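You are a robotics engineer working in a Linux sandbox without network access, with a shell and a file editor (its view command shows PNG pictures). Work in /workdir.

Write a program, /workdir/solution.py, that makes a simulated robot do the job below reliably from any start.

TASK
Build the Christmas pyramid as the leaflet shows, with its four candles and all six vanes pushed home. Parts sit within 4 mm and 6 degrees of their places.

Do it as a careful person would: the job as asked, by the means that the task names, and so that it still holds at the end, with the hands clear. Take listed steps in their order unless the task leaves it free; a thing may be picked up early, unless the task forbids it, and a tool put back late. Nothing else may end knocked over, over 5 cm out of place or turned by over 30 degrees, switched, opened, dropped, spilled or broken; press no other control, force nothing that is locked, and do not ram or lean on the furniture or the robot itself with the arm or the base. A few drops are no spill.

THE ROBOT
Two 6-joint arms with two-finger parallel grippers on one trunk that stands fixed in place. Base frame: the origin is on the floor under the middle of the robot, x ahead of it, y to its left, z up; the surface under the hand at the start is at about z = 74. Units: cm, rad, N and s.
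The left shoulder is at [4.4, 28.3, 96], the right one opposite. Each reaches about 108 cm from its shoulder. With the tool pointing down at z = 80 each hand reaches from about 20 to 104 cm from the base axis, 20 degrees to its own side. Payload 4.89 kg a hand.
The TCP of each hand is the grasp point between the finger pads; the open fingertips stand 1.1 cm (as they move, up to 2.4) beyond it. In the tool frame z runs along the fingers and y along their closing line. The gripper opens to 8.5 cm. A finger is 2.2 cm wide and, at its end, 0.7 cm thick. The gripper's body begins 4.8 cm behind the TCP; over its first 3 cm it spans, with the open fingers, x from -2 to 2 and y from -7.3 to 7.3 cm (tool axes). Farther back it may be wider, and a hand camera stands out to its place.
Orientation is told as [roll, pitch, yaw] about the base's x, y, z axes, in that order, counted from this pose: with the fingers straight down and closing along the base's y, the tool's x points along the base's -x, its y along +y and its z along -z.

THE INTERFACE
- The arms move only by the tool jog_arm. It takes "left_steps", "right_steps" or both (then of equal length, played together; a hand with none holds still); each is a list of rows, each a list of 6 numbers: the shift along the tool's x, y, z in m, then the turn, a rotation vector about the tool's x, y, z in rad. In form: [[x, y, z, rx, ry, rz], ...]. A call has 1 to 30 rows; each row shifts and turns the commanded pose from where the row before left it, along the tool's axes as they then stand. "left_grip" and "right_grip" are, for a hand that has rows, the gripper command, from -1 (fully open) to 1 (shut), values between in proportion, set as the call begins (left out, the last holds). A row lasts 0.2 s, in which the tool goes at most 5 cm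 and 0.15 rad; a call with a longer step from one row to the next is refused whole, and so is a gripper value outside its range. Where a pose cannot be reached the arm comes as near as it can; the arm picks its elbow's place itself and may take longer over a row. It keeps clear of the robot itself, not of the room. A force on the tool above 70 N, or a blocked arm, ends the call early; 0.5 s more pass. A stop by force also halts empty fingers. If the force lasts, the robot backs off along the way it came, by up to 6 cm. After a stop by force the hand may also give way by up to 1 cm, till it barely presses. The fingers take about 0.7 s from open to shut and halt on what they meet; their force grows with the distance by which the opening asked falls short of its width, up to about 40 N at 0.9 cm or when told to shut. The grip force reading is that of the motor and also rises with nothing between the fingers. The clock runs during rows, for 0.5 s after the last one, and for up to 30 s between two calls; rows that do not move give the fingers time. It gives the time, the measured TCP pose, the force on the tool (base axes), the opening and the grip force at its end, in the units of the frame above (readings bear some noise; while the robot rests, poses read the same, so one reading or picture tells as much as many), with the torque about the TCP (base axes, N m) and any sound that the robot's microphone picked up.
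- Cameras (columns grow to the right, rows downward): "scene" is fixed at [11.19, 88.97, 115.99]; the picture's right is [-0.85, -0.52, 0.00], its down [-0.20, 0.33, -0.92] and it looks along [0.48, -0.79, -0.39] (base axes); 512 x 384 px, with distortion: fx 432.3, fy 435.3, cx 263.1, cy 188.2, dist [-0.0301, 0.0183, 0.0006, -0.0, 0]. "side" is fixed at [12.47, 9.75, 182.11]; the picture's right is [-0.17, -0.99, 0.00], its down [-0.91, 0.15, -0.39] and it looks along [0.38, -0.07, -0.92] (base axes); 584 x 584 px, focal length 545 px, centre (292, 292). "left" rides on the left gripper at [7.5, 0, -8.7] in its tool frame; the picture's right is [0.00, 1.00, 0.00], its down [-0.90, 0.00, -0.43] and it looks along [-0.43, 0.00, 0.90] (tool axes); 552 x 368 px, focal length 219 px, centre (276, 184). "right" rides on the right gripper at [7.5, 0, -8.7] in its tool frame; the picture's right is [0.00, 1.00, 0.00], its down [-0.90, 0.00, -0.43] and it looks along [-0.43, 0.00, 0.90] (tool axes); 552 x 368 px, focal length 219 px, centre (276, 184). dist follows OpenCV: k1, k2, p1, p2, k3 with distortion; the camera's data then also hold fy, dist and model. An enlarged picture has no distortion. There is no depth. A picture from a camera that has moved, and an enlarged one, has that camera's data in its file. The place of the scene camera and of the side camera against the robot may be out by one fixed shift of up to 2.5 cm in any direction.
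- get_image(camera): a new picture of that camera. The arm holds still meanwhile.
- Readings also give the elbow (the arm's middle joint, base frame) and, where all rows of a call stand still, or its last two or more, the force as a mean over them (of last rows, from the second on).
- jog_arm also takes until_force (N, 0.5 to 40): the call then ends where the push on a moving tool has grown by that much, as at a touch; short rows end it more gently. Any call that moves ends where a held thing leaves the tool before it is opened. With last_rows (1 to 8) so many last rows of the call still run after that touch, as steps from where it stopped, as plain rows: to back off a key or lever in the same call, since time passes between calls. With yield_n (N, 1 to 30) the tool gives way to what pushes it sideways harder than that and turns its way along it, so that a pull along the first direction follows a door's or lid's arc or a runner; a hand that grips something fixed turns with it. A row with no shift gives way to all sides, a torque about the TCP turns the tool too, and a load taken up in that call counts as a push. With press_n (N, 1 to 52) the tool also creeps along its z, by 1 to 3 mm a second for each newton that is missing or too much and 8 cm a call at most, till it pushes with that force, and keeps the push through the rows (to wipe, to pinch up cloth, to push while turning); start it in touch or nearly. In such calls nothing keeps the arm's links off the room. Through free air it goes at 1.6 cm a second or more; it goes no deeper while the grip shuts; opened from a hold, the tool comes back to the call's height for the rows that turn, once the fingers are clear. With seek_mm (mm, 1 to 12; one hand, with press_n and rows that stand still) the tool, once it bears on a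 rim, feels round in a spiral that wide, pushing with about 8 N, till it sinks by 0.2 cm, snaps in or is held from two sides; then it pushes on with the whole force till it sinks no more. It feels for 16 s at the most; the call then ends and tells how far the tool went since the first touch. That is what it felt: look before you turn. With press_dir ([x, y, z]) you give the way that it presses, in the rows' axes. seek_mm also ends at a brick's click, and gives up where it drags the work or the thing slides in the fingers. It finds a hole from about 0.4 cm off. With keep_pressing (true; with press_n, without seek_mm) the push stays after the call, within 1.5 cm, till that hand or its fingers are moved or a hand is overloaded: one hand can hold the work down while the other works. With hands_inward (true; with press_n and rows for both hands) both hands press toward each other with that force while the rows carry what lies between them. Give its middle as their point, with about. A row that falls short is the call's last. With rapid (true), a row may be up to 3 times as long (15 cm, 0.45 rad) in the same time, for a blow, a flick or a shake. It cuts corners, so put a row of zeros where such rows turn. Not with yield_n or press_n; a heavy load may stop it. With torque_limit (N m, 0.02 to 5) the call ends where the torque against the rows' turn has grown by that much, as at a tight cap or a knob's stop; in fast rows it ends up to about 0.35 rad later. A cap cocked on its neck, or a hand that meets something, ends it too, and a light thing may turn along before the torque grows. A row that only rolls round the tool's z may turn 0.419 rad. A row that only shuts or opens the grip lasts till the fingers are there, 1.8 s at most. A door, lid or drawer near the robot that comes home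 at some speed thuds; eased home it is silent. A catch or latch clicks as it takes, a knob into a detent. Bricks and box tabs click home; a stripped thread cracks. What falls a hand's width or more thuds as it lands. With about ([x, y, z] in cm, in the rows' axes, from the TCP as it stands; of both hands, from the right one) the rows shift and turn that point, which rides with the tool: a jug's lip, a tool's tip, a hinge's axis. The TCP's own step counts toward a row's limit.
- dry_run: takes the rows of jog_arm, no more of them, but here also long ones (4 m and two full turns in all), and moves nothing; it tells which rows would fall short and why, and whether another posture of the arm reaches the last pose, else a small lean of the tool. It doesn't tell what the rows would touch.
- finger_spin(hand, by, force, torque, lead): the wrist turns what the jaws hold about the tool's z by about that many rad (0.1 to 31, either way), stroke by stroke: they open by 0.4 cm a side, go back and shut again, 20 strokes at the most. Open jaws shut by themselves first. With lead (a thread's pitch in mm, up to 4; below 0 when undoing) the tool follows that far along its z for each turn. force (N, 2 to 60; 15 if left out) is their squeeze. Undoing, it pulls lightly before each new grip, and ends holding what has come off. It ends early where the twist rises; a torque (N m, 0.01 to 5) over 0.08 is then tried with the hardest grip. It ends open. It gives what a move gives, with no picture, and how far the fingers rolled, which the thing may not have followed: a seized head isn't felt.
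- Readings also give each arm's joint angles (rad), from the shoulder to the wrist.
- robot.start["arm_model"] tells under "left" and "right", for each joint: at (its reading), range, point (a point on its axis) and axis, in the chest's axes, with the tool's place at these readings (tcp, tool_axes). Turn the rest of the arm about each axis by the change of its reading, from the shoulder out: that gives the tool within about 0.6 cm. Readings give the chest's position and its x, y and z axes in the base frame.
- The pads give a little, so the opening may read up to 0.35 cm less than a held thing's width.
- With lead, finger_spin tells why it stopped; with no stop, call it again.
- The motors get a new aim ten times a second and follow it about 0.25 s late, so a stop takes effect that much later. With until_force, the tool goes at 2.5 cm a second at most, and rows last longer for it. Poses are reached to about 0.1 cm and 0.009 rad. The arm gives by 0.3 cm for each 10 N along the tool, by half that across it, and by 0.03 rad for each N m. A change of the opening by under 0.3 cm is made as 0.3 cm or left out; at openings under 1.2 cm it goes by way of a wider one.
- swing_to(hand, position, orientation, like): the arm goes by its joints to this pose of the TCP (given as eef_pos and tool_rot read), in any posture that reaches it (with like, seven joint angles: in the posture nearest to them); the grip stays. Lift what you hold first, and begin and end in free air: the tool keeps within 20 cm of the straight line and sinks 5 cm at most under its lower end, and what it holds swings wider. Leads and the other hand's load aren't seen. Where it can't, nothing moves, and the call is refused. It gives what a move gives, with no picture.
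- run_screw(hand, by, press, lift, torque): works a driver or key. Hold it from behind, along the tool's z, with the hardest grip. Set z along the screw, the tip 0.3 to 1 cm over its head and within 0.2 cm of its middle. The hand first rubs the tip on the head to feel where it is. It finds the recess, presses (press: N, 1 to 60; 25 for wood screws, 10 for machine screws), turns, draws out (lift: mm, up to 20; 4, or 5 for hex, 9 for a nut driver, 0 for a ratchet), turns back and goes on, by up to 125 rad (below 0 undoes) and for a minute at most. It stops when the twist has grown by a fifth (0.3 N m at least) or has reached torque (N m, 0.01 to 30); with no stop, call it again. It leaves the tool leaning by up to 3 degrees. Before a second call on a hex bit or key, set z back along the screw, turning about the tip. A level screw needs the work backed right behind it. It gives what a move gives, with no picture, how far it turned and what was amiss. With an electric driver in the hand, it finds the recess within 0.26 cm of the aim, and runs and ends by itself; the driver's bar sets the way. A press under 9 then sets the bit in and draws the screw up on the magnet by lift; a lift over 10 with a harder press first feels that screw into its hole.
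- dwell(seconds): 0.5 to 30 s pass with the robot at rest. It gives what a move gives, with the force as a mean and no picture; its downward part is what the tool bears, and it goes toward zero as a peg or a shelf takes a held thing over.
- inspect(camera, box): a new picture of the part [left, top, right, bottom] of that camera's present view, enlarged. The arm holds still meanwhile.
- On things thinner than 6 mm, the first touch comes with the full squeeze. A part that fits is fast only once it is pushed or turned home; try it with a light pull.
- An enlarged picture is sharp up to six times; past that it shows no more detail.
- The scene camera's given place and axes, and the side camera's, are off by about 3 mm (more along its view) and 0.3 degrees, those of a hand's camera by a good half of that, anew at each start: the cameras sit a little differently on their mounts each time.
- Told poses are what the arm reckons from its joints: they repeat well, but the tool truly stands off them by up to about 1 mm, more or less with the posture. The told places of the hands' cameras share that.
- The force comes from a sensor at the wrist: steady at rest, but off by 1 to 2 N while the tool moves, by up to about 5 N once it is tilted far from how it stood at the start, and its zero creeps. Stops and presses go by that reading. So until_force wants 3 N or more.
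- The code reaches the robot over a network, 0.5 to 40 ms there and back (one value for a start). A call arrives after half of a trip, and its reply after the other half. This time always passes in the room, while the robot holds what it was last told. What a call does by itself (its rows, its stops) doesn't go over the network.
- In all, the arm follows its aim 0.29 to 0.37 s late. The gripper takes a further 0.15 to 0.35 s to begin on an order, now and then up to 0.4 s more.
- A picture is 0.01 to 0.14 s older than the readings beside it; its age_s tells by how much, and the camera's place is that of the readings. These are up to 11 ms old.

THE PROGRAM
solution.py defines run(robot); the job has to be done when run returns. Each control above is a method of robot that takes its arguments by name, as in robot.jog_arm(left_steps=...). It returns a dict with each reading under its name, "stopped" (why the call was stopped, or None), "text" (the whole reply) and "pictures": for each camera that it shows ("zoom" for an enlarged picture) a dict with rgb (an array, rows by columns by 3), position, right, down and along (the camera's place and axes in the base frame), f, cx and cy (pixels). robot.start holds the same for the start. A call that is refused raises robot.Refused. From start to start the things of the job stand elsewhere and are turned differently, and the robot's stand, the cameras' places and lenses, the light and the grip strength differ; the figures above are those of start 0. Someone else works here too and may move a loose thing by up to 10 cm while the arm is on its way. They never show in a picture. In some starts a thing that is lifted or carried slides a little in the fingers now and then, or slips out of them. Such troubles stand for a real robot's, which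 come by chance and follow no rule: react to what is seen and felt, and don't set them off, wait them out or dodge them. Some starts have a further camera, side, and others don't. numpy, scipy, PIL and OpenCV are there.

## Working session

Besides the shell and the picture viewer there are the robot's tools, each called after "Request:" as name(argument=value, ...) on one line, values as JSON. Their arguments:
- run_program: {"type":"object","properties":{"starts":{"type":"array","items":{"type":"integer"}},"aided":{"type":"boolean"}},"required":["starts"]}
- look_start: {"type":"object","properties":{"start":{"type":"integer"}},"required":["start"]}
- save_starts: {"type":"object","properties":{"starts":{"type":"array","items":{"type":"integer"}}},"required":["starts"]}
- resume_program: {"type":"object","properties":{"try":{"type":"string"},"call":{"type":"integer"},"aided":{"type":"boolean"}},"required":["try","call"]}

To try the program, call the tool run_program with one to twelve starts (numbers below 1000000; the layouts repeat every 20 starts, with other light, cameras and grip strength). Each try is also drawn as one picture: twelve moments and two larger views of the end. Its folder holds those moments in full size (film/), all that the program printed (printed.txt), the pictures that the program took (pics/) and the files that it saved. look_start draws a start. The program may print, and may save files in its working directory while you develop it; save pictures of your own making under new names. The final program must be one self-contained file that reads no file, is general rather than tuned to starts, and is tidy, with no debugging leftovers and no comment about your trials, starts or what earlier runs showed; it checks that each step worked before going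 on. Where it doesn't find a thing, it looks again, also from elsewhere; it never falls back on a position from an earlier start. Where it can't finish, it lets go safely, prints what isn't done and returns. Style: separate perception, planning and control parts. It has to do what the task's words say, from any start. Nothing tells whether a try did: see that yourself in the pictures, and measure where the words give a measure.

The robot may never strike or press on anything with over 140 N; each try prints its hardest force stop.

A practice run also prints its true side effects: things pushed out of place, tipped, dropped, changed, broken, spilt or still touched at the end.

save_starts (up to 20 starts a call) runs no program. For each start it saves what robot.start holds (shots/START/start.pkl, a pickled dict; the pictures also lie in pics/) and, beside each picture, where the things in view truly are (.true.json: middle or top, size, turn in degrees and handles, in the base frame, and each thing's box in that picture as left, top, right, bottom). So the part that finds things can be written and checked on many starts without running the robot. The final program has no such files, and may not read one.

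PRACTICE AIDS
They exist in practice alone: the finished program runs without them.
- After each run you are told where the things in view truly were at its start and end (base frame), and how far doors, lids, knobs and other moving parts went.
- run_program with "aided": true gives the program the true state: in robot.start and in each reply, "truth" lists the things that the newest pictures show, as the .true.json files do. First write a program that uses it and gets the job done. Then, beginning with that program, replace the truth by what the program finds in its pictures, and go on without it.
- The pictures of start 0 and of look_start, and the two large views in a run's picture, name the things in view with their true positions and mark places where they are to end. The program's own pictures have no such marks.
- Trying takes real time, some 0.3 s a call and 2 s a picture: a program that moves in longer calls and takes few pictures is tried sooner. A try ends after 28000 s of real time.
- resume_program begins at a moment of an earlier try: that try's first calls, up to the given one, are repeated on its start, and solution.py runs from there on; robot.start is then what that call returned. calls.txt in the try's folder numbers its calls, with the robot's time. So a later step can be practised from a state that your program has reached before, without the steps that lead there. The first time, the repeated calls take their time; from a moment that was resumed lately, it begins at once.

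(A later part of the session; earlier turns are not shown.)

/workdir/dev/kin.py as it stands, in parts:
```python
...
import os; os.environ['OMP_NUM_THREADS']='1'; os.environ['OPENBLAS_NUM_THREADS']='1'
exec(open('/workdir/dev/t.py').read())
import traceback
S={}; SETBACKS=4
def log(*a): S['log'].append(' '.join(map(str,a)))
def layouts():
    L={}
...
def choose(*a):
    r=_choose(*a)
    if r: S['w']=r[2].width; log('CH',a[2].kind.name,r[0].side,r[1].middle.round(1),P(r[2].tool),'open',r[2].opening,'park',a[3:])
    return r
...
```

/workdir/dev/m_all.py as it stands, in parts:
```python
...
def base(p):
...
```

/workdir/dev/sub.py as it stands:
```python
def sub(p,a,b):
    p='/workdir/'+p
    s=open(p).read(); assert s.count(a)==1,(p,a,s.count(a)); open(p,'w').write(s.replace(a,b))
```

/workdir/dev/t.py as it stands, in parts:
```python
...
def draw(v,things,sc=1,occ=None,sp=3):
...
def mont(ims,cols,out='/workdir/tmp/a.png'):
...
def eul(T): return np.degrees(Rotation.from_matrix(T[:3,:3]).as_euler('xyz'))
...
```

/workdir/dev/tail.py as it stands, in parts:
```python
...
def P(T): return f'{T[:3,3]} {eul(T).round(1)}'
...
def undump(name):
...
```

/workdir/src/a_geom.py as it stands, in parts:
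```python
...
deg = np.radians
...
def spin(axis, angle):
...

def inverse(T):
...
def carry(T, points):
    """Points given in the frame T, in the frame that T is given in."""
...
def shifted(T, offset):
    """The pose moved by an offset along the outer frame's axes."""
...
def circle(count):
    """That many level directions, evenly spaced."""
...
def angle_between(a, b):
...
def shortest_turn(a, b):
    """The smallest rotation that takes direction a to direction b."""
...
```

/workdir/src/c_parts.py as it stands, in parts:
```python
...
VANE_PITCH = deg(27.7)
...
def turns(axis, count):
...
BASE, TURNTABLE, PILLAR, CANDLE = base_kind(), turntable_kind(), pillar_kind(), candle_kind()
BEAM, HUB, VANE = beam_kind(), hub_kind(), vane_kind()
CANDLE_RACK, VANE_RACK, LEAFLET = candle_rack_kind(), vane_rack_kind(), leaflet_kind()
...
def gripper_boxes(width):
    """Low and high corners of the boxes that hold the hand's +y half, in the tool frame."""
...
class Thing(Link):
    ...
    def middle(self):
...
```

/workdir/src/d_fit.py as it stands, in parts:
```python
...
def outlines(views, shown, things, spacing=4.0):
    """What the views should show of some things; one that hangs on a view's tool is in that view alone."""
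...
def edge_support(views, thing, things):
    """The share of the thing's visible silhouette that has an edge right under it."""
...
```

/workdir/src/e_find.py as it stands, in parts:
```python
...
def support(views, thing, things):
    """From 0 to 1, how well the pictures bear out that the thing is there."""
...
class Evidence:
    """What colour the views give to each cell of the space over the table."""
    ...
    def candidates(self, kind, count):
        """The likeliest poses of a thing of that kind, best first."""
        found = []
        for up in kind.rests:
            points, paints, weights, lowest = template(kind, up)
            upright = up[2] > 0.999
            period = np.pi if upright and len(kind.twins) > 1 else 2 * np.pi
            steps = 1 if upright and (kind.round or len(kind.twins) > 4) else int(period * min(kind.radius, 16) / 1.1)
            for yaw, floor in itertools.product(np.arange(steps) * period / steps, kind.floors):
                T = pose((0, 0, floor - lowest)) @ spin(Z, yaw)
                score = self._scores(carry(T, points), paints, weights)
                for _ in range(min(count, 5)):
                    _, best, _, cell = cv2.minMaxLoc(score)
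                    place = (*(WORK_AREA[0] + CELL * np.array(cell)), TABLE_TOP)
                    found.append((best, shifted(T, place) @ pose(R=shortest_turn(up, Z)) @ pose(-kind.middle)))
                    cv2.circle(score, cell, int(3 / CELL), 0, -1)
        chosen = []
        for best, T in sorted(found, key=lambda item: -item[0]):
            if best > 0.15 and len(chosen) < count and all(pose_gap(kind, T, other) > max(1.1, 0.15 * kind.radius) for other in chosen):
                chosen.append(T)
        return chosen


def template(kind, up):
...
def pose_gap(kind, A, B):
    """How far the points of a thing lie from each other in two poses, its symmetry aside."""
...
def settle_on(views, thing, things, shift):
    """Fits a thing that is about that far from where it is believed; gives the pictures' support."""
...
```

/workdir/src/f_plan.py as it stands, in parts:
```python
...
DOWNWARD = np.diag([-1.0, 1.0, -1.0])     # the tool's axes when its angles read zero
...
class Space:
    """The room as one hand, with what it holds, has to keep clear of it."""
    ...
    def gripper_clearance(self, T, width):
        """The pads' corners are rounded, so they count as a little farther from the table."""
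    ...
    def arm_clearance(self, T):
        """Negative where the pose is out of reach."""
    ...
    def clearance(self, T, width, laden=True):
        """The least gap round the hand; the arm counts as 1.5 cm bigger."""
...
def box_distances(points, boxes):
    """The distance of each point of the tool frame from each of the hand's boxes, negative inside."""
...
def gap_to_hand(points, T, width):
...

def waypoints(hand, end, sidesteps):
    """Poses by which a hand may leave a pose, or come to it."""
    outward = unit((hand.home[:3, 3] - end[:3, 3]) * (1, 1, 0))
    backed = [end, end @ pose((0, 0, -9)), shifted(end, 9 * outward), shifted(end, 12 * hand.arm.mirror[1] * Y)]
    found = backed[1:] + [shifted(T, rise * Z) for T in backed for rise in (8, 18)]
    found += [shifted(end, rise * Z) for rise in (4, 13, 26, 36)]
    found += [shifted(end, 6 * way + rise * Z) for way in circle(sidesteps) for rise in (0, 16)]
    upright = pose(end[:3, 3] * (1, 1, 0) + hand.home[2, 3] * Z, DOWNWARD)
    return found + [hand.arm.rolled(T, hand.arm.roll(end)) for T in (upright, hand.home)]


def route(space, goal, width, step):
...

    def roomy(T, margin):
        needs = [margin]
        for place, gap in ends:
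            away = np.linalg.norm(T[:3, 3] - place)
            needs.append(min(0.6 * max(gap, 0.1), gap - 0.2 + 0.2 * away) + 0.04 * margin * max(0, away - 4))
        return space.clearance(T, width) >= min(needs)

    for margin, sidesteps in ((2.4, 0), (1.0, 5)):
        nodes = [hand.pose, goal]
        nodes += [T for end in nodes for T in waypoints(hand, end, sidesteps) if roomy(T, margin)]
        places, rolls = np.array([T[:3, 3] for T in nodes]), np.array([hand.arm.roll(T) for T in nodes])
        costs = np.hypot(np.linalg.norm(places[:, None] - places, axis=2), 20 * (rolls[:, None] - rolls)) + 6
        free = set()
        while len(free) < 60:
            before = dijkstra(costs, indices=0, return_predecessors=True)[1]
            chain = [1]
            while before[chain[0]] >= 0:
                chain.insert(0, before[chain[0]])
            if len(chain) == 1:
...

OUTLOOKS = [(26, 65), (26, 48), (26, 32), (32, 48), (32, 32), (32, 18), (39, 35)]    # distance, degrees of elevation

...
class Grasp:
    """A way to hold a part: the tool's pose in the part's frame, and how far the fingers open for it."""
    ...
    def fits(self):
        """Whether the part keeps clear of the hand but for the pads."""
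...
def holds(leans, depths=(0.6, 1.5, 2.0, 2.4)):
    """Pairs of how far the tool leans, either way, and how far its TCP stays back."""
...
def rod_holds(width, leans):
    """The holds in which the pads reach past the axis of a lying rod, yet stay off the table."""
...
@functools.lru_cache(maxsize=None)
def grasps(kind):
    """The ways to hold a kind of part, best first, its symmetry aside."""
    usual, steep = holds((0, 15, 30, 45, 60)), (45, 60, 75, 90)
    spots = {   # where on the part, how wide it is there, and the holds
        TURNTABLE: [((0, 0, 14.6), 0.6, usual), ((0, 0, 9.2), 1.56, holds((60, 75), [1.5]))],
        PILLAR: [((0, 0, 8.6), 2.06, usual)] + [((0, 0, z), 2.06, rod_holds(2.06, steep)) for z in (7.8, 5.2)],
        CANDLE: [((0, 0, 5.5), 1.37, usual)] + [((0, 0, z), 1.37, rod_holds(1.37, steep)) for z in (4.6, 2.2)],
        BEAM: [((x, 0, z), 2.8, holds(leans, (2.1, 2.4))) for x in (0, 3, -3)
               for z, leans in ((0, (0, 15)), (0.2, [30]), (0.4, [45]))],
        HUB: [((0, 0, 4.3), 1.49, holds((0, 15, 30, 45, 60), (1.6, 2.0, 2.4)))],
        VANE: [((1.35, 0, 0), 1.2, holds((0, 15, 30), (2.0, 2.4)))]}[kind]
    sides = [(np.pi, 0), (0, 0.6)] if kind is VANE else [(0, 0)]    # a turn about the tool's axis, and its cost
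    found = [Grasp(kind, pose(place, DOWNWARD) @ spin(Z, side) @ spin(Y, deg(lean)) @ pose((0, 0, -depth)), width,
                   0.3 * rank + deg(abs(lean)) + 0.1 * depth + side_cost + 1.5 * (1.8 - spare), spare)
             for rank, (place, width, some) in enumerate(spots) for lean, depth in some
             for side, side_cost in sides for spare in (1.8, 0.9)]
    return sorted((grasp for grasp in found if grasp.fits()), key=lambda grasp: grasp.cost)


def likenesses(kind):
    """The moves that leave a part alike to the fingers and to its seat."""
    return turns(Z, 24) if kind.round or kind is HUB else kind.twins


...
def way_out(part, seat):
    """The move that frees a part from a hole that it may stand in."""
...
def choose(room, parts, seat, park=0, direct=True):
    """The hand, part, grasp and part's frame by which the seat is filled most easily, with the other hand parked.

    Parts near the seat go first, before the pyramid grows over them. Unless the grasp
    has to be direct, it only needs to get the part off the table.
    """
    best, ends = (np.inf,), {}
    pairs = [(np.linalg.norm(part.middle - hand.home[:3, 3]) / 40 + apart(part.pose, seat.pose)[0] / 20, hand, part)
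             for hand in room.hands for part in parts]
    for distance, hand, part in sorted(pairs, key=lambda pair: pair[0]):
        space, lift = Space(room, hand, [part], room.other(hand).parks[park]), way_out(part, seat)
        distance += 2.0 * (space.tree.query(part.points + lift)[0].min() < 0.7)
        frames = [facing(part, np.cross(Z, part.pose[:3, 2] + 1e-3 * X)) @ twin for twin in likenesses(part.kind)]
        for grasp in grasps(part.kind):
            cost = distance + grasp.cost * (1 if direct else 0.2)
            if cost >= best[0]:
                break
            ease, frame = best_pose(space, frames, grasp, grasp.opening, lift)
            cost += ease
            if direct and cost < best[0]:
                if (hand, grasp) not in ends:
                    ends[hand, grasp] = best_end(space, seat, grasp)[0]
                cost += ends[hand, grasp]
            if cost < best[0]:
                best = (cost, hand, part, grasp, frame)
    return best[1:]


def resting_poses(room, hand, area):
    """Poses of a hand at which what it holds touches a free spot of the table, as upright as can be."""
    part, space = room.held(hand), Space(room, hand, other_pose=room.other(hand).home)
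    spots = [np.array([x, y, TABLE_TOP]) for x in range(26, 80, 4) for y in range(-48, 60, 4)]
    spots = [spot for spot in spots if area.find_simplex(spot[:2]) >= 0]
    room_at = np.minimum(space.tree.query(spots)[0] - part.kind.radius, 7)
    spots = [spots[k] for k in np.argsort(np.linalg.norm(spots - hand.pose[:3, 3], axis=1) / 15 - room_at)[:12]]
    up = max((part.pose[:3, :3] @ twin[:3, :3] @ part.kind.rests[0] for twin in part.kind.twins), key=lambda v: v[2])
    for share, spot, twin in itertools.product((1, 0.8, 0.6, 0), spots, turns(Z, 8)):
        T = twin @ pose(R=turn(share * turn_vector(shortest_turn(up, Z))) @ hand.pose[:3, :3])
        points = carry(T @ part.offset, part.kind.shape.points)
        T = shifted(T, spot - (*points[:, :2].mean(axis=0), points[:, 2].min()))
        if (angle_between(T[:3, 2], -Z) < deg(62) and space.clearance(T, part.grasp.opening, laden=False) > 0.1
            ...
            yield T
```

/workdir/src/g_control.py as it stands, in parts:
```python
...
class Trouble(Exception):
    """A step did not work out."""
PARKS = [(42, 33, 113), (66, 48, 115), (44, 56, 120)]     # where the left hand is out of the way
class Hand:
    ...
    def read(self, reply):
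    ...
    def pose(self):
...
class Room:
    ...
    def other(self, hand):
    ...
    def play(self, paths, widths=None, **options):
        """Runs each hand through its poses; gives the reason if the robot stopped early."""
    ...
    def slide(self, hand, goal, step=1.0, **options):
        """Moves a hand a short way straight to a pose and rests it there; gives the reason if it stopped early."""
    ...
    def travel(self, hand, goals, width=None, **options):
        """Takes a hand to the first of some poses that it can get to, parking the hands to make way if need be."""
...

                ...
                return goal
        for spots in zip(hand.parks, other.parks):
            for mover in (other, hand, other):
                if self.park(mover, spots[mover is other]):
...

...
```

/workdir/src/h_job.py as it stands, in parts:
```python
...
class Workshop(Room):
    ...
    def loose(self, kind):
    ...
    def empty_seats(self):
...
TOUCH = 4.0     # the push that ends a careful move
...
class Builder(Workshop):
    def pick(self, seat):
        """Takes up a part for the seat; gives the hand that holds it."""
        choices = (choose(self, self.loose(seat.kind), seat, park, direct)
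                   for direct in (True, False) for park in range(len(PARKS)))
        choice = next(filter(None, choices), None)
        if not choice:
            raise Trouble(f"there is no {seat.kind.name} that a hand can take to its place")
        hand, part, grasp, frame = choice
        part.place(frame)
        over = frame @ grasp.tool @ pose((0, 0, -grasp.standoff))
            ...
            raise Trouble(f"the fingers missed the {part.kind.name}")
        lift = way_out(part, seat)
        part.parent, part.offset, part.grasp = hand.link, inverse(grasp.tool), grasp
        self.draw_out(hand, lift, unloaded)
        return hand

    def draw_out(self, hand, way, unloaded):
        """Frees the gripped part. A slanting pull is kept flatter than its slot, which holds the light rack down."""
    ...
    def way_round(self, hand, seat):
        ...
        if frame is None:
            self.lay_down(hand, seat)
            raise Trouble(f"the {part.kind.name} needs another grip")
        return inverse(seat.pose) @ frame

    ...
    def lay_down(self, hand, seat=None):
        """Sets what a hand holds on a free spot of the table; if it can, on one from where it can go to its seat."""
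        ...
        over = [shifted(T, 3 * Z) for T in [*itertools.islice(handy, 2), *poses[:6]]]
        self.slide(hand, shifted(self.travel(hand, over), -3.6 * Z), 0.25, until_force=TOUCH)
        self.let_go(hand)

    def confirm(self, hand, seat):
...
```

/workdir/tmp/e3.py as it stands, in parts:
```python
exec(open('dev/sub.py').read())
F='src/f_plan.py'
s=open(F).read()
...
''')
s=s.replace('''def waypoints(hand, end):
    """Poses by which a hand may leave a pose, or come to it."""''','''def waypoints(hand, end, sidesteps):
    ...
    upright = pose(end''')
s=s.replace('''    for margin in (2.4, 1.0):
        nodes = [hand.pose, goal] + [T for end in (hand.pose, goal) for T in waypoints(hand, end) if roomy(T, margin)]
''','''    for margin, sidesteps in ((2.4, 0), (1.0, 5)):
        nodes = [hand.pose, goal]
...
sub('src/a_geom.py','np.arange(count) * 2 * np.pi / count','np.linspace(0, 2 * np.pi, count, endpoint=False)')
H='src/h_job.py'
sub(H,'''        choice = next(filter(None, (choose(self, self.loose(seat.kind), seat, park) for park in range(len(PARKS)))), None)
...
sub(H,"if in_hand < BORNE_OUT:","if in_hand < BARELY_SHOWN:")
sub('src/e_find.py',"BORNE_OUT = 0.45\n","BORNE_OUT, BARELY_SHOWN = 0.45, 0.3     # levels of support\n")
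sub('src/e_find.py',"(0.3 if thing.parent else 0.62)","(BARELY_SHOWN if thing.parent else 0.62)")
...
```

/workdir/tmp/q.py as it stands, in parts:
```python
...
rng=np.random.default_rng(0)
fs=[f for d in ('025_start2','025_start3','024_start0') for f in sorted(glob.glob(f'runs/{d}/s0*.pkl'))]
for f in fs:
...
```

```bash
cd /workdir; sed -i 's/^import traceback$/import traceback, warnings; warnings.simplefilter("ignore")/' dev/kin.py; python dev/why.py 111 204 201 210 | cut -c1-300; tail -8 tmp/kin/101.log | cut -c1-200; tail -12 tmp/kin/111.log | cut -c1-200;  python tmp/d2.py 2>&1 | head -6 | cut -c1-260; grep -h "LAID\|DROP\|CH cand" tmp/kin/209.log | cut -c1-200
```

```text
== 111 vane seat [37.029 -0.219 92.64 ] [   0.   -18.  -128.1] ['TROUBLE there is no vane that a hand can take to its place ', 'TROUBLE there is no vane that a hand can take to its place ']
 part [ 57.457 -19.312  76.804] [ -1.8 -16.5  81.1] gap 0.1
   left n 32 reach 8 bestgrip 0.19 pick 0 end 24
   right n 32 reach 32 bestgrip 0.19 pick 0 end 24
== 204 vane seat [43.986  6.097 92.69 ] [ -0.  -18.   52.3] ['DROP candle [29.9 12.4 74.7] up [1. 0. 0.]', 'DROP candle [25.6 11.5 74.7] up [1. 0. 0.]']
 part [32.999 -6.718 75.066] [-27.7   5.7 -51.8] gap 1.5
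   left n 32 reach 0 bestgrip -1.52 pick 0 end 24
   right n 32 reach 0 bestgrip -1.52 pick 0 end 24
== 201 vane seat [39.388  2.818 92.64 ] [   0.  -18. -139.] ['DROP vane [61.7  6.4 74.7] up [-0.1  -0.46  0.88]', 'TROUBLE there is no vane that a hand can take to its place ']
 part [58.079  5.851 75.066] [-27.7   5.7   8. ] gap 2.8
   left n 32 reach 8 bestgrip 0.12 pick 0 end 24
   right n 32 reach 8 bestgrip 0.12 pick 0 end 12
== 210 candle seat [48.906 -0.656 75.82 ] [  0.    0.  -85.5] ['DROP candle [28.7 32.  74.7] up [1. 0. 0.]', 'TROUBLE there is no candle that a hand can take to its place ']
 part [27.959 35.679 74.645] [101. -90.   0.] gap 1.2
   left n 104 reach 72 bestgrip -0.18 pick 0 end 88
   right n 104 reach 20 bestgrip -0.18 pick 0 end 76
CH beam left [31.8 27.2 74.6] [0.621 0.    2.318] [180. -15. 180.] open 4.6 park (0, True)
CH hub right [ 32.8 -37.9  77.5] [0.414 0.    5.845] [180. -15. 180.] open 3.29 park (0, True)
CH vane right [ 46.1 -29.6  77.9] [1.971 0.    2.318] [180.  15.   0.] open 3.0 park (0, True)
CH vane right [ 53.2 -28.5  78. ] [1.971 0.    2.318] [180.  15.   0.] open 3.0 park (0, True)
TROUBLE the right hand finds no free way ('right', '[ 52.923 -27.601  81.418] [177.9  -1.8  99.1]', '->', '[ 44. -56. 120.] [180.   0. 180.]')
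TROUBLE the right hand finds no free way ('right', '[ 52.923 -27.601  81.418] [177.9  -1.8  99.1]', '->', '[ 44. -56. 120.] [180.   0. 180.]')
TROUBLE the right hand finds no free way ('right', '[ 52.923 -27.601  81.418] [177.9  -1.8  99.1]', '->', '[ 44. -56. 120.] [180.   0. 180.]')
TROUBLE the right hand finds no free way ('right', '[ 52.923 -27.601  81.418] [177.9  -1.8  99.1]', '->', '[ 44. -56. 120.] [180.   0. 180.]')
CH candle left [38.3 43.5 78.3] [0.155 0.    6.08 ] [180. -15. 180.] open 3.17 park (0, True)
CH beam right [22.  29.4 75.2] [0.  0.  2.4] [180.   0. 180.] open 4.6 park (0, True)
CH hub right [ 35.6 -18.3  78.1] [0.  0.  5.9] [180.   0. 180.] open 3.29 park (0, True)
CH vane right [ 43.7 -13.4  77.9] [1.35 0.   2.4 ] [180.   0.   0.] open 3.0 park (0, True)
CH vane right [ 50.9 -14.6  77.9] [1.971 0.    2.318] [180.  15.   0.] open 3.0 park (0, True)
CH vane right [ 49.  -26.4  77.9] [1.971 0.    2.318] [180.  15.   0.] open 3.0 park (0, True)
CH vane right [ 41.8 -25.1  77.9] [1.971 0.    2.318] [180.  15.   0.] open 3.0 park (0, True)
CH vane right [ 56.  -27.5  77.9] [1.971 0.    2.318] [180.  15.   0.] open 3.0 park (0, True)
TROUBLE there is no vane that a hand can take to its place 
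TROUBLE there is no vane that a hand can take to its place 
TROUBLE there is no vane that a hand can take to its place 
TROUBLE there is no vane that a hand can take to its place 
[ 52.923 -27.601  81.418] [177.9  -1.8  99.1] base [48.28  -8.224 75.69 ] [('base', array([48., -8., 76.])), ('candle rack', array([50., 20., 75.])), ('vane rack', array([ 43., -36.,  76.])), ('leaflet', array([74., -2., 87.])), ('vane', array([ 41., -43.,  78
[0. 0. 1.] [(10.2, -0.1, 1.1), (10.1, -0.9, 1.5), (10.0, -1.1, 2.2), (9.8, -1.2, 2.6), (9.6, -0.3, 2.1), (9.3, 2.2, 2.4), (8.9, 4.0, -0.2)]
[-0. -1. -0.] [(10.2, -0.1, 1.1), (10.3, 0.1, 0.2), (10.5, 1.0, -0.3), (10.7, 1.2, 0.0), (10.9, 1.2, -0.3), (11.3, 1.2, 0.0), (11.8, 1.0, -0.3)]
[1. 0. 0.] [(10.2, -0.1, 1.1), (10.3, -0.1, 1.0), (10.4, -0.1, 0.8), (10.6, 0.6, 1.5), (10.8, 1.8, 3.3), (11.0, 3.8, 3.8), (11.3, 1.9, 2.2)]
[-1. -0. -0.] [(10.2, -0.1, 1.1), (10.1, -0.3, 1.3), (10.0, 0.0, 1.4), (9.9, 1.0, 1.7), (9.7, 2.7, 2.1), (9.3, 2.1, 2.1), (8.9, 0.1, -0.4)]
[-0. -0.  1.] [(10.2, -0.1, 1.1), (10.1, -0.9, 1.5), (10.0, -1.1, 2.1), (9.8, -1.1, 2.7), (9.6, -0.2, 2.3), (9.2, 2.4, 2.6), (8.9, 4.0, 0.2)]
CH candle left [40.4 12.1 78.4] [0.  0.  6.1] [180.   0. 180.] open 3.17 park (0, True)
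CH candle left [40.4 18.2 78.3] [0. 0. 7.] [180.   0. 180.] open 3.17 park (0, True)
CH candle left [40.4 24.3 78.3] [0.  0.  6.1] [180.   0. 180.] open 3.17 park (0, True)
DROP candle [32.5  1.9 74.7] up [1. 0. 0.]
CH candle left [40.4 30.5 78.3] [0.  0.  6.1] [180.   0. 180.] open 3.17 park (0, True)
CH candle left [32.5  1.9 74.7] [-1.932  0.     2.2  ] [-0. 90.  0.] open 3.17 park (0, False)
CH candle left [50.2 44.1 77.3] [0.  0.  6.1] [180.   0. 180.] open 3.17 park ()
CH candle left [49.8 44.1 77.3] [0.155 0.    6.08 ] [180. -15. 180.] open 3.17 park ()
LAID candle [48.23  43.234 73.744] [-0.  36.  23.4]
CH candle left [50.2 44.1 77.7] [0.  0.  6.1] [180.   0. 180.] open 3.17 park (0, True)
```

```bash
cd /workdir; cat > tmp/e4.py <<'EOF'
exec(open('dev/sub.py').read())
F='src/f_plan.py'
sub(F,'''def waypoints(hand, end, sidesteps):''','''def waypoints(hand, end):''')
sub(F,'''    found += [shifted(end, 6 * way + rise * Z) for way in circle(sidesteps) for rise in (0, 16)]
''','')
sub(F,'''    for margin, sidesteps in ((2.4, 0), (1.0, 5)):
        nodes = [hand.pose, goal]
        nodes += [T for end in nodes for T in waypoints(hand, end, sidesteps) if roomy(T, margin)]
''','''    for margin in (2.4, 1.0):
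        nodes = [hand.pose, goal] + [T for end in (hand.pose, goal) for T in waypoints(hand, end) if roomy(T, margin)]
''')
sub(F,'''OUTLOOKS = [''','''def way_clear(space):
    """A path out of a tight spot, step by step to where the hand has most room."""
    def room_at(T):
        return space.clearance(T, space.hand.opening) + 0.05 * T[2, 3]

    path, steps = [space.hand.pose], 1.2 * np.array(list(itertools.product((0, 1, -1), repeat=3)))
    for _ in range(10):
        path.append(max((shifted(path[-1], step) for step in steps), key=room_at))
    return path


OUTLOOKS = [''')
s=open(F).read()
a=s.index('''    usual, steep = holds''');b=s.index('def likenesses')
s=s[:a]+'''    usual, steep = holds((0, 15, 30, 45, 60)), (45, 60, 75, 90)
    spots = {   # where on the part, how wide it is there, and the holds
        TURNTABLE: [(pose(14.6 * Z), 0.6, usual), (pose(9.2 * Z), 1.56, holds((60, 75), [1.5]))],
        PILLAR: [(pose(8.6 * Z), 2.06, usual)] + [(pose(z * Z), 2.06, rod_holds(2.06, steep)) for z in (7.8, 5.2)],
        CANDLE: [(pose(5.5 * Z), 1.37, usual)] + [(pose(z * Z), 1.37, rod_holds(1.37, steep)) for z in (4.6, 2.2)],
        BEAM: [(pose((x, 0, z)), 2.8, holds(leans, (2.1, 2.4))) for x in (0, 3, -3)
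               for z, leans in ((0, (0, 15)), (0.2, [30]), (0.4, [45]))],
        HUB: [(pose(4.3 * Z), 1.49, holds((0, 15, 30, 45, 60), (1.6, 2.0, 2.4)))],
        VANE: [(pose(1.35 * X) @ spin(Z, side), 1.2, holds(leans, (2.0, 2.4)))
               for leans in ([0], (15, 30)) for side in (np.pi, 0)]}[kind]
    if kind is VANE and not direct:     # square to the blade, over the corners of the neck
        spots = spots + [(pose(1.35 * X) @ spin(X, VANE_PITCH) @ spin(Z, side), 1.5, holds((0, 15), [1.9]))
                         for side in (np.pi, 0)]
    found = [Grasp(kind, spot @ pose(R=DOWNWARD) @ spin(Y, deg(lean)) @ pose((0, 0, -depth)), width,
                   (0.6 if kind is VANE else 0.3) * rank + deg(abs(lean)) + 0.1 * depth + 1.5 * (1.8 - spare), spare)
             for rank, (spot, width, some) in enumerate(spots) for lean, depth in some for spare in (1.8, 0.9)]
    return sorted((grasp for grasp in found if grasp.fits()), key=lambda grasp: grasp.cost)


'''+s[b:]
s=s.replace('def grasps(kind):','def grasps(kind, direct=True):').replace('for grasp in grasps(part.kind):','for grasp in grasps(part.kind, direct):')
a=s.index('''    up = max((part.pose[:3, :3] @ twin''')
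s=s[:a]+'''    for rest in part.kind.rests:
        up = max(((part.pose @ twin)[:3, :3] @ rest for twin in likenesses(part.kind)), key=lambda v: v[2])
        for spot, twin in itertools.product(spots, turns(Z, 8)):
            T = twin @ pose(R=shortest_turn(up, Z) @ hand.pose[:3, :3])
            points = carry(T @ part.offset, part.kind.shape.points)
            T = shifted(T, spot - (*points[:, :2].mean(axis=0), points[:, 2].min()))
            if (angle_between(T[:3, 2], -Z) < deg(62) and space.clearance(shifted(T, 3 * Z), hand.opening) > 1.5
                    and space.clearance(shifted(T, 0.3 * Z), part.grasp.width + 1.2, laden=False) > 0.1):
                yield T
'''
open(F,'w').write(s)
H='src/h_job.py'
sub(H,'''        choices = (choose(self, self.loose(seat.kind), seat, park, direct)
                   for direct in (True, False) for park in range(len(PARKS)))
        choice = next(filter(None, choices), None)
        if not choice:
            raise Trouble(f"there is no {seat.kind.name} that a hand can take to its place")
        hand, part, grasp, frame = choice
''','''        for direct, park in itertools.product((True, False), range(len(PARKS))):
            choice = choose(self, self.loose(seat.kind), seat, park, direct)
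            if choice:
                self.take_up(*choice, way_out(choice[1], seat))
                if not direct:
                    self.regrip(choice[0], seat)
                return choice[0]
        raise Trouble(f"there is no {seat.kind.name} that a hand can get at")

    def regrip(self, hand, seat):
        self.lay_down(hand, seat)
        raise Trouble(f"the {seat.kind.name} needs another grip")

    def take_up(self, hand, part, grasp, frame, lift):
        """Measures a part from close by, grips it and lifts it free."""
''')
sub(H,'''        lift = way_out(part, seat)
        part.parent, part.offset, part.grasp = hand.link, inverse(grasp.tool), grasp
        self.draw_out(hand, lift, unloaded)
        return hand
''','''        lift = way_out(part, seat)
        part.parent, part.offset, part.grasp = hand.link, inverse(grasp.tool), grasp
        self.draw_out(hand, lift, unloaded)
''')
sub(H,"self.take_up(*choice, way_out(choice[1], seat))","self.take_up(*choice, seat)")
sub(H,"def take_up(self, hand, part, grasp, frame, lift):","def take_up(self, hand, part, grasp, frame, seat):")
sub(H,'''            self.lay_down(hand, seat)
            raise Trouble(f"the {part.kind.name} needs another grip")''','''            self.regrip(hand, seat)''')
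sub(H,'''        self.slide(hand, shifted(self.travel(hand, over), -3.6 * Z), 0.25, until_force=TOUCH)
''','''        self.slide(hand, shifted(self.travel(hand, over), -3.6 * Z), 0.25, until_force=TOUCH)
        self.slide(hand, shifted(hand.pose, 0.15 * Z))
''')
sub('src/g_control.py','''        for spots in zip(hand.parks, other.parks):
''','''        if Space(self, hand).clearance(hand.pose, hand.opening) < 1.0:
            self.play({hand: way_clear(Space(self, hand))})
            for goal in filter(reaches, goals):
                return goal
        for spots in zip(hand.parks, other.parks):
''')
sub('dev/kin.py',"    if r: S['w']=r[2].width; log(","    if r and len(a)>3: S['w']=r[2].width; log(")
EOF
python tmp/e4.py; (timeout 570 python dev/kin.py 101,111,8,4,206,207,208 4 0 > tmp/k0.txt 2>&1 &  timeout 570 python dev/kin.py 200,203,204,209,201,202,211,212,213 0 0.12 > tmp/k1.txt 2>&1; wait); cat tmp/k0.txt tmp/k1.txt | cut -c1-300; cat tmp/kin/{4,8,206,207,208}.log | grep "CH vane" | sed 's/.*\] \(\[[^]]*\]\) open/\1/' | sort | uniq -c
```

```text
101 L 2 OK drops 0 rows 2578 unsolved 0 cpu 21 {}
111 L 3 FAIL vane drops 0 rows 2504 unsolved 0 cpu 29 {'there is no vane that a hand can get at': 4}
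8 L 8 OK drops 0 rows 2662 unsolved 0 cpu 17 {}
4 L 4 OK drops 0 rows 2601 unsolved 0 cpu 17 {}
206 L 8 OK drops 0 rows 2721 unsolved 0 cpu 20 {}
207 L 0 OK drops 0 rows 2621 unsolved 0 cpu 17 {}
208 L 1 OK drops 0 rows 2512 unsolved 0 cpu 18 {}
200 L 2 OK drops 1 rows 2816 unsolved 0 cpu 37 {'the candle needs another grip': 1}
203 L 5 OK drops 3 rows 3162 unsolved 0 cpu 71 {'the candle needs another grip': 1, 'the right hand finds no free way': 1}
204 L 6 FAIL vane drops 4 rows 2893 unsolved 0 cpu 40 {'there is no vane that a hand can get at': 4}
209 L 2 OK drops 1 rows 2898 unsolved 0 cpu 47 {'the candle needs another grip': 1}
201 L 3 FAIL vane drops 1 rows 2595 unsolved 0 cpu 28 {'there is no vane that a hand can get at': 4}
202 L 4 OK drops 1 rows 2781 unsolved 0 cpu 27 {}
211 L 4 OK drops 3 rows 2999 unsolved 0 cpu 30 {}
212 L 5 OK drops 0 rows 2550 unsolved 0 cpu 24 {}
213 L 6 FAIL beam drops 1 rows 1201 unsolved 0 cpu 12 {'there is no beam that a hand can get at': 3}
     25 [180.   0.  -0.] 3.0 park (0, True)
      4 [180.   0. 180.] 2.4 park (0, True)
      1 [180.   0. 180.] 3.0 park (0, True)
```

```bash
cd /workdir; cat > tmp/d2.py <<'EOF'
import sys; seeds=sys.argv[1:]; sys.argv=sys.argv[:1]
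exec(open('/workdir/dev/kin.py').read())
for s in seeds:
    b=undump(f'/workdir/tmp/kin/{s}.pkl'); seat=b.empty_seats()[0]; part=b.loose(seat.kind)[0]; print('==',s,P(part.pose),'base',b.base.middle.round(1),[(t.kind.name,P(t.pose)) for t in b.things if t.kind is LEAFLET])
    for h in b.hands:
        sp=Space(b,h,[part],b.other(h).home); n=0
        for g in grasps(part.kind,False):
            for t in part.kind.twins:
                T=part.pose@t@g.tool
                if T[2,2]<-.4 and sp.arm_clearance(T)>1.5 and n<6:
                    n+=1; out=[]
                    for U in (T,T@pose((0,0,-g.standoff)),shifted(T,way_out(part,seat))):
                        gs=[(gap_to_hand(x.points,U,g.opening).min(),x.kind.name,box_distances(carry(inverse(U),x.points),gripper_boxes(g.opening)).min(0).argmin()) for x in b.things if x is not part]
                        m=min(gs); out.append(f'{sp.gripper_clearance(U,g.opening):.1f} {m[1]}/{m[2]}')
                    print(h.side,P(g.tool),g.opening,out)
EOF
python tmp/d2.py 111 201 204 | cut -c1-220
```

```text
== 111 [ 57.457 -19.312  76.804] [ -1.8 -16.5  81.1] base [38.9  2.1 75.7] [('leaflet', '[ 85.266 -20.793  74.049] [ 0.  -0.  96.2]')]
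left [ 1.868 -0.     1.932] [180.  15.  -0.] 3.0 ['-0.5 leaflet/5', '0.6 leaflet/3', '-1.4 leaflet/4']
left [ 1.971 -0.     2.318] [180.  15.  -0.] 3.0 ['-0.3 leaflet/5', '0.6 leaflet/3', '-1.3 leaflet/5']
left [1.868 0.    1.932] [180. -15. 180.] 3.0 ['-0.5 leaflet/5', '0.6 leaflet/3', '-1.4 leaflet/4']
left [1.971 0.    2.318] [180. -15. 180.] 3.0 ['-0.3 leaflet/5', '0.6 leaflet/3', '-1.3 leaflet/5']
left [ 1.868 -0.     1.932] [180.  15.  -0.] 2.1 ['-0.5 leaflet/5', '0.8 leaflet/3', '-1.4 leaflet/4']
left [ 1.971 -0.     2.318] [180.  15.  -0.] 2.1 ['-0.3 leaflet/5', '0.8 leaflet/3', '-1.3 leaflet/5']
right [1.35 0.   2.  ] [180.   0.  -0.] 3.0 ['0.2 vane rack/0', '1.4 vane rack/0', '-0.4 leaflet/4']
right [1.35 0.   2.4 ] [180.   0.  -0.] 3.0 ['0.2 vane rack/0', '1.4 vane rack/0', '-0.4 leaflet/4']
right [1.35 0.   2.  ] [180.   0. 180.] 3.0 ['0.2 vane rack/0', '1.4 vane rack/0', '-0.4 leaflet/4']
right [1.35 0.   2.4 ] [180.   0. 180.] 3.0 ['0.2 vane rack/0', '1.4 vane rack/0', '-0.4 leaflet/4']
right [1.35 0.   2.  ] [180.   0.  -0.] 2.1 ['0.2 vane rack/0', '1.4 vane rack/0', '-0.4 leaflet/4']
right [1.35 0.   2.4 ] [180.   0.  -0.] 2.1 ['0.2 vane rack/0', '1.4 vane rack/0', '-0.4 leaflet/4']
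== 201 [57.651  0.296 75.066] [ -27.7    5.7 -132.1] base [41.7  4.8 75.7] [('leaflet', '[ 87.041 -19.541  74.049] [ 0.  -0.  91.3]')]
left [ 1.868 -0.     1.932] [180.  15.  -0.] 3.0 ['-0.6 leaflet/6', '0.9 leaflet/6', '1.0 leaflet/6']
left [ 1.971 -0.     2.318] [180.  15.  -0.] 3.0 ['-0.3 leaflet/6', '0.9 leaflet/6', '1.0 leaflet/6']
left [1.868 0.    1.932] [180. -15. 180.] 3.0 ['-0.6 leaflet/6', '0.9 leaflet/6', '1.0 leaflet/6']
left [1.971 0.    2.318] [180. -15. 180.] 3.0 ['-0.3 leaflet/6', '0.9 leaflet/6', '1.0 leaflet/6']
left [ 1.868 -0.     1.932] [180.  15.  -0.] 2.1 ['-0.5 leaflet/6', '0.9 leaflet/6', '1.0 leaflet/6']
left [ 1.971 -0.     2.318] [180.  15.  -0.] 2.1 ['-0.1 leaflet/6', '0.9 leaflet/6', '1.0 leaflet/6']
right [ 1.868 -0.     1.932] [180.  15.  -0.] 3.0 ['-0.6 leaflet/6', '0.9 leaflet/6', '1.0 leaflet/6']
right [ 1.971 -0.     2.318] [180.  15.  -0.] 3.0 ['-0.3 leaflet/6', '0.9 leaflet/6', '1.0 leaflet/6']
right [1.868 0.    1.932] [180. -15. 180.] 3.0 ['-0.6 leaflet/6', '0.9 leaflet/6', '1.0 leaflet/6']
right [1.971 0.    2.318] [180. -15. 180.] 3.0 ['-0.3 leaflet/6', '0.9 leaflet/6', '1.0 leaflet/6']
right [ 1.868 -0.     1.932] [180.  15.  -0.] 2.1 ['-0.5 leaflet/6', '0.9 leaflet/6', '1.0 leaflet/6']
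right [ 1.971 -0.     2.318] [180.  15.  -0.] 2.1 ['-0.1 leaflet/6', '0.9 leaflet/6', '1.0 leaflet/6']
== 204 [33.275 -6.283 75.066] [-27.7   5.7 -51.8] base [42.2  3.7 75.7] [('leaflet', '[62.836 -4.205 73.963] [-0.   0.   1.4]')]
right [ 1.842 -0.853  1.625] [-151.5   13.2    7.1] 3.3 ['-0.5 base/1', '-0.1 beam/4', '-0.0 beam/4']
right [ 1.842 -0.853  1.625] [ 151.5  -13.2 -172.9] 3.3 ['-0.5 base/1', '-0.1 vane/7', '-0.5 vane/7']
right [ 1.842 -0.853  1.625] [-151.5   13.2    7.1] 2.4 ['-0.3 base/1', '-0.1 beam/4', '-0.0 beam/4']
right [ 1.842 -0.853  1.625] [ 151.5  -13.2 -172.9] 2.4 ['-0.3 base/1', '-0.1 beam/4', '-0.5 vane/7']
```

```bash
cd /workdir; cat > tmp/d3.py <<'EOF'
import sys; sys.argv=sys.argv[:1]
exec(open('/workdir/dev/kin.py').read())
ims=[]
for k,f in sorted(layouts().items()):
    views,things=undump(sorted(glob.glob(os.path.dirname(f)+'/k0*.pkl'))[0])
    L=[t for t in things if t.kind is LEAFLET]; base=[t for t in things if t.kind is BASE][0]
    print(k,'base',base.middle.round(0),[(P(t.pose),round(support(views,t,things),2),round(edge_support(views,t,things),2)) for t in L])
    if k==3: ims=[cv2.resize(draw(v,L,occ=things),None,fx=.6,fy=.6,interpolation=cv2.INTER_AREA) for v in views]
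mont(ims,4)
EOF
python tmp/d3.py
```

```text
0 base [48. -3. 76.] [('[72.758 -7.044 73.9  ] [ -0.    0.  -10.5]', 1.0, np.float64(0.8))]
1 base [55. -1. 76.] [('[74.191 -0.835 74.09 ] [ 0.   0.  -5.2]', 1.0, np.float64(0.8))]
2 base [45. -7. 76.] [('[65.779 -2.343 73.955] [0.  0.  5.6]', 1.0, np.float64(0.67))]
3 base [42.  5. 76.] [('[ 87.041 -19.541  74.049] [ 0.  -0.  91.3]', 1.0, np.float64(0.51))]
4 base [44.  6. 76.] []
5 base [41.  1. 76.] [('[64.142 -1.055 74.019] [-0.   0.  -0.9]', 1.0, np.float64(0.64))]
6 base [42.  4. 76.] [('[62.836 -4.205 73.963] [-0.   0.   1.4]', 1.0, np.float64(0.81))]
7 base [49.  2. 76.] [('[68.197  8.886 73.886] [-0.  0. -2.]', 1.0, np.float64(0.88))]
8 base [38. -6. 76.] [('[ 61.958 -14.057  74.018] [ 0.  0. -3.]', 1.0, np.float64(0.74))]
```

View /workdir/tmp/a.png

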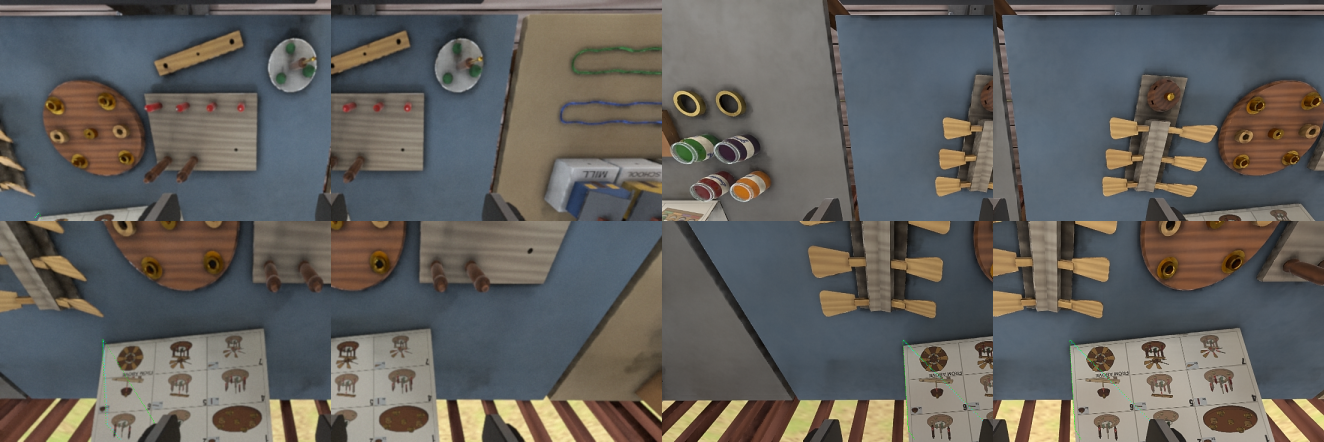

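```bash
cd /workdir; cat > tmp/d3.py <<'EOF'
exec(open('/workdir/dev/t.py').read())
for d in ['025_start3','026_start4','025_start2','025_start5']:
    views,things=undump(sorted(glob.glob(f'/workdir/runs/{d}/k0*.pkl'))[0])
    known=[t for t in things if t.kind in (BASE,CANDLE_RACK,VANE_RACK)]
    print(d)
    for T in Evidence(views,known).candidates(LEAFLET,8):
        t=Thing(LEAFLET,T); p0=P(T); s=settle_on(views,t,known,0.6); n=sum(map(len,outlines(views,[t],known)))
        print('  ',p0,'->',P(t.pose),round(s,2),round(edge_support(views,t,known),2),n)
EOF
python tmp/d3.py 2>&1 | cut -c1-170
```

```text
025_start3
   [ 82.629 -19.499  74.   ] [ 0.  0. 91.] -> [ 82.842 -19.632  73.976] [-0.   0.  91.2] 0.32 0.39 523
   [83.096 24.445 74.   ] [  0.    0.  -83.1] -> [82.761 24.671 74.139] [ -0.    0.  -82.3] 0.4 0.42 555
   [83.66 19.09 74.  ] [ 0.   0.  98.9] -> [84.202 17.853 73.996] [-0.   0.  99.2] 0.12 0.15 466
   [ 87.129 -18.999  74.   ] [ 0.  0. 91.] -> [ 87.041 -19.541  74.049] [ 0.  -0.  91.3] 0.51 0.51 443
   [ 88.471 -10.522  74.   ] [  0.    0.  126.6] -> [ 88.448 -10.768  73.958] [ -0.    0.  125.8] 0.15 0.15 594
   [78.43  35.027 74.   ] [  0.    0.  -47.5] -> [78.528 35.827 74.056] [  0.    0.  -49.3] 0.07 0.21 448
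   [82.66 -7.41 74.  ] [ 0.   0.  98.9] -> [83.062 -7.748 74.013] [ 0.  -0.  98.1] 0.16 0.16 585
   [87.16 -6.91 74.  ] [ 0.   0.  98.9] -> [88.556 -6.843 73.987] [  0.    0.  101.4] 0.26 0.26 470
026_start4
   [ 84.16 -11.41  74.  ] [ 0.   0.  98.9] -> [ 85.077 -11.281  74.105] [ 0.  -0.  97.9] 0.31 0.37 530
   [83.08 33.25 74.  ] [  0.    0.  -75.2] -> [83.287 33.297 74.09 ] [ -0.   -0.  -75.6] 0.41 0.41 534
   [85.169 -9.679 74.   ] [  0.    0.  106.8] -> [85.112 -9.342 74.028] [ -0.  -0. 106.] 0.09 0.15 559
   [ 89.16 -10.41  74.  ] [ 0.   0.  98.9] -> [ 88.396 -10.808  74.084] [ 0.   0.  97.7] 0.43 0.49 461
   [85.66   2.487 74.   ] [  0.    0.  110.8] -> [85.959  3.293 74.009] [  0.    0.  111.8] 0.21 0.21 623
   [83.096  9.055 74.   ] [ 0.   0.  83.1] -> [83.166  7.906 74.024] [-0.   0.  83.9] 0.2 0.22 575
   [83.084 -6.365 74.   ] [ 0.   0.  79.1] -> [83.34  -6.751 74.   ] [-0.  -0.  79.3] 0.17 0.19 590
   [83.584 12.1   74.   ] [  0.    0.  -71.2] -> [82.861 12.195 74.027] [  0.    0.  -71.8] 0.24 0.24 518
025_start2
   [83.096 19.945 74.   ] [  0.    0.  -83.1] -> [82.819 19.933 74.008] [ -0.   -0.  -86.4] 0.36 0.4 524
   [83.66 14.09 74.  ] [ 0.   0.  98.9] -> [85.103 14.037 74.092] [  0.    0.  102.1] 0.17 0.23 537
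   [ 83.112 -23.49   74.   ] [ 0.  0. 87.] -> [ 83.984 -24.093  73.975] [-0.  0. 87.] 0.3 0.37 554
   [ 85.66  -10.987  74.   ] [   0.     0.  -110.8] -> [ 85.481 -10.556  74.069] [  -0.    -0.  -111.7] 0.22 0.22 590
   [82.084 -3.865 74.   ] [ 0.   0.  79.1] -> [81.348 -3.939 74.037] [ 0.  -0.  79.1] 0.16 0.16 679
   [66.071 -2.032 74.   ] [0.  0.  7.9] -> [65.779 -2.343 73.955] [0.  0.  5.6] 0.67 0.67 635
   [87.112 20.49  74.   ] [  0.   0. -87.] -> [87.    20.202 73.997] [  0.   -0.  -86.5] 0.44 0.44 433
   [68.443 -4.038 74.   ] [ 0.   0.  19.8] -> [68.745 -4.057 74.021] [ 0.  -0.  17.9] 0.3 0.3 576
025_start5
   [ 83.112 -23.99   74.   ] [ 0.  0. 87.] -> [ 83.03  -24.05   74.161] [ 0.  -0.  84.9] 0.45 0.45 547
   [ 83.66 -10.41  74.  ] [ 0.   0.  98.9] -> [83.727 -9.757 74.006] [-0.  -0.  97.8] 0.16 0.16 578
   [83.612 19.99  74.   ] [  0.   0. -87.] -> [83.346 20.217 73.955] [  0.    0.  -88.6] 0.45 0.45 507
   [63.5 -1.  74. ] [0. 0. 0.] -> [64.142 -1.055 74.019] [-0.   0.  -0.9] 0.64 0.64 567
   [83.084 -4.6   74.   ] [ 0.   0.  71.2] -> [83.127 -4.234 73.9  ] [-0.   0.  69.5] 0.17 0.17 548
   [83.084  0.365 74.   ] [  0.    0.  -79.1] -> [83.587  1.209 74.043] [ -0.   0. -80.] 0.17 0.17 615
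   [ 87.545 -13.816  74.   ] [  0.    0.  122.6] -> [ 87.774 -13.757  74.002] [ -0.    0.  122.1] 0.17 0.17 597
   [ 84.137 -12.188  74.   ] [   0.     0.  -114.7] -> [ 84.854 -11.655  73.935] [   0.     0.  -115.3] 0.21 0.21 631
```

```bash
cd /workdir; cat > tmp/e5.py <<'EOF'
exec(open('dev/sub.py').read())
E='src/e_find.py'
sub(E,'''            upright = up[2] > 0.999
            period = np.pi if upright and len(kind.twins) > 1 else 2 * np.pi
            steps = 1 if upright and (kind.round or len(kind.twins) > 4) else int(period * min(kind.radius, 16) / 1.1)
            for yaw, floor in itertools.product(np.arange(steps) * period / steps, kind.floors):
''','''            for yaw, floor in itertools.product(yaws(kind, up), kind.floors):
''')
sub(E,'''            if best > 0.15 and len(chosen) < count and all(pose_gap(kind, T, other) > max(1.1, 0.15 * kind.radius) for other in chosen):
                chosen.append(T)
        return chosen

''','''            if best > 0.15 and len(chosen) < count:
                if all(pose_gap(kind, T, other) > max(1.1, 0.15 * kind.radius) for other in chosen):
                    chosen.append(T)
        return chosen


def yaws(kind, up):
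    """The turns worth trying for a thing that lies with that side up."""
    upright = up[2] > 0.999
    if kind is LEAFLET:     # it faces its reader
        return deg(np.arange(-45, 46, 3))
    if upright and (kind.round or kind is HUB):
        return [0.0]
    period = np.pi if upright and len(kind.twins) > 1 else 2 * np.pi
    return np.linspace(0, period, int(period * min(kind.radius, 16) / 1.1), endpoint=False)

''')
EOF
python tmp/e5.py; cat > tmp/d3.py <<'EOF'
exec(open('/workdir/dev/t.py').read())
for d in sorted(glob.glob('/workdir/runs/02[456]_*')):
    views,things=undump(sorted(glob.glob(f'{d}/k0*.pkl'))[0])
    known=[t for t in things if t.kind in (BASE,CANDLE_RACK,VANE_RACK)]
    out=[]
    for T in Evidence(views,known).candidates(LEAFLET,8):
        t=Thing(LEAFLET,T); s=settle_on(views,t,known,0.6); out.append((round(float(s),2),t.pose[:2,3].round(0).tolist(),round(float(eul(t.pose)[2]))))
    print(d[-6:],out[0],'|',sorted(out)[::-1][:4])
EOF
python tmp/d3.py 2>&1 | cut -c1-200
```

```text
start0 (0.81, [73.0, -7.0], -10) | [(0.81, [73.0, -7.0], -10), (0.25, [74.0, -10.0], -2), (0.22, [76.0, -10.0], 10), (0.21, [79.0, -15.0], 29)]
start1 (0.78, [74.0, -0.0], -5) | [(0.78, [74.0, -0.0], -5), (0.49, [75.0, -0.0], -9), (0.3, [89.0, -10.0], 44), (0.27, [82.0, -6.0], 29)]
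start2 (0.67, [66.0, -2.0], 6) | [(0.67, [66.0, -2.0], 6), (0.49, [66.0, -2.0], 7), (0.29, [69.0, -3.0], 15), (0.25, [68.0, -4.0], 20)]
start3 (0.75, [65.0, 1.0], 7) | [(0.75, [65.0, 1.0], 7), (0.53, [78.0, 3.0], 6), (0.24, [68.0, -0.0], 20), (0.22, [72.0, -2.0], 31)]
start4 (0.78, [67.0, 7.0], 7) | [(0.78, [67.0, 7.0], 7), (0.6, [67.0, 8.0], 5), (0.39, [67.0, 7.0], 11), (0.31, [83.0, 4.0], -44)]
start5 (0.64, [64.0, -1.0], -1) | [(0.64, [64.0, -1.0], -1), (0.41, [64.0, -3.0], -1), (0.37, [64.0, 8.0], -1), (0.32, [66.0, -3.0], 7)]
start4 (0.82, [67.0, 7.0], 7) | [(0.82, [67.0, 7.0], 7), (0.81, [67.0, 7.0], 7), (0.39, [81.0, 10.0], 6), (0.31, [70.0, 7.0], 18)]
start6 (0.8, [63.0, -4.0], 1) | [(0.8, [63.0, -4.0], 1), (0.65, [75.0, -6.0], 1), (0.39, [63.0, 6.0], 1), (0.35, [64.0, -6.0], 10)]
start7 (0.87, [68.0, 9.0], -2) | [(0.87, [68.0, 9.0], -2), (0.3, [71.0, 7.0], 10), (0.26, [77.0, 19.0], -28), (0.24, [79.0, 7.0], -33)]
start8 (0.74, [62.0, -14.0], -3) | [(0.74, [62.0, -14.0], -3), (0.31, [64.0, -15.0], 6), (0.31, [62.0, -16.0], 0), (0.25, [70.0, -23.0], 26)]
```

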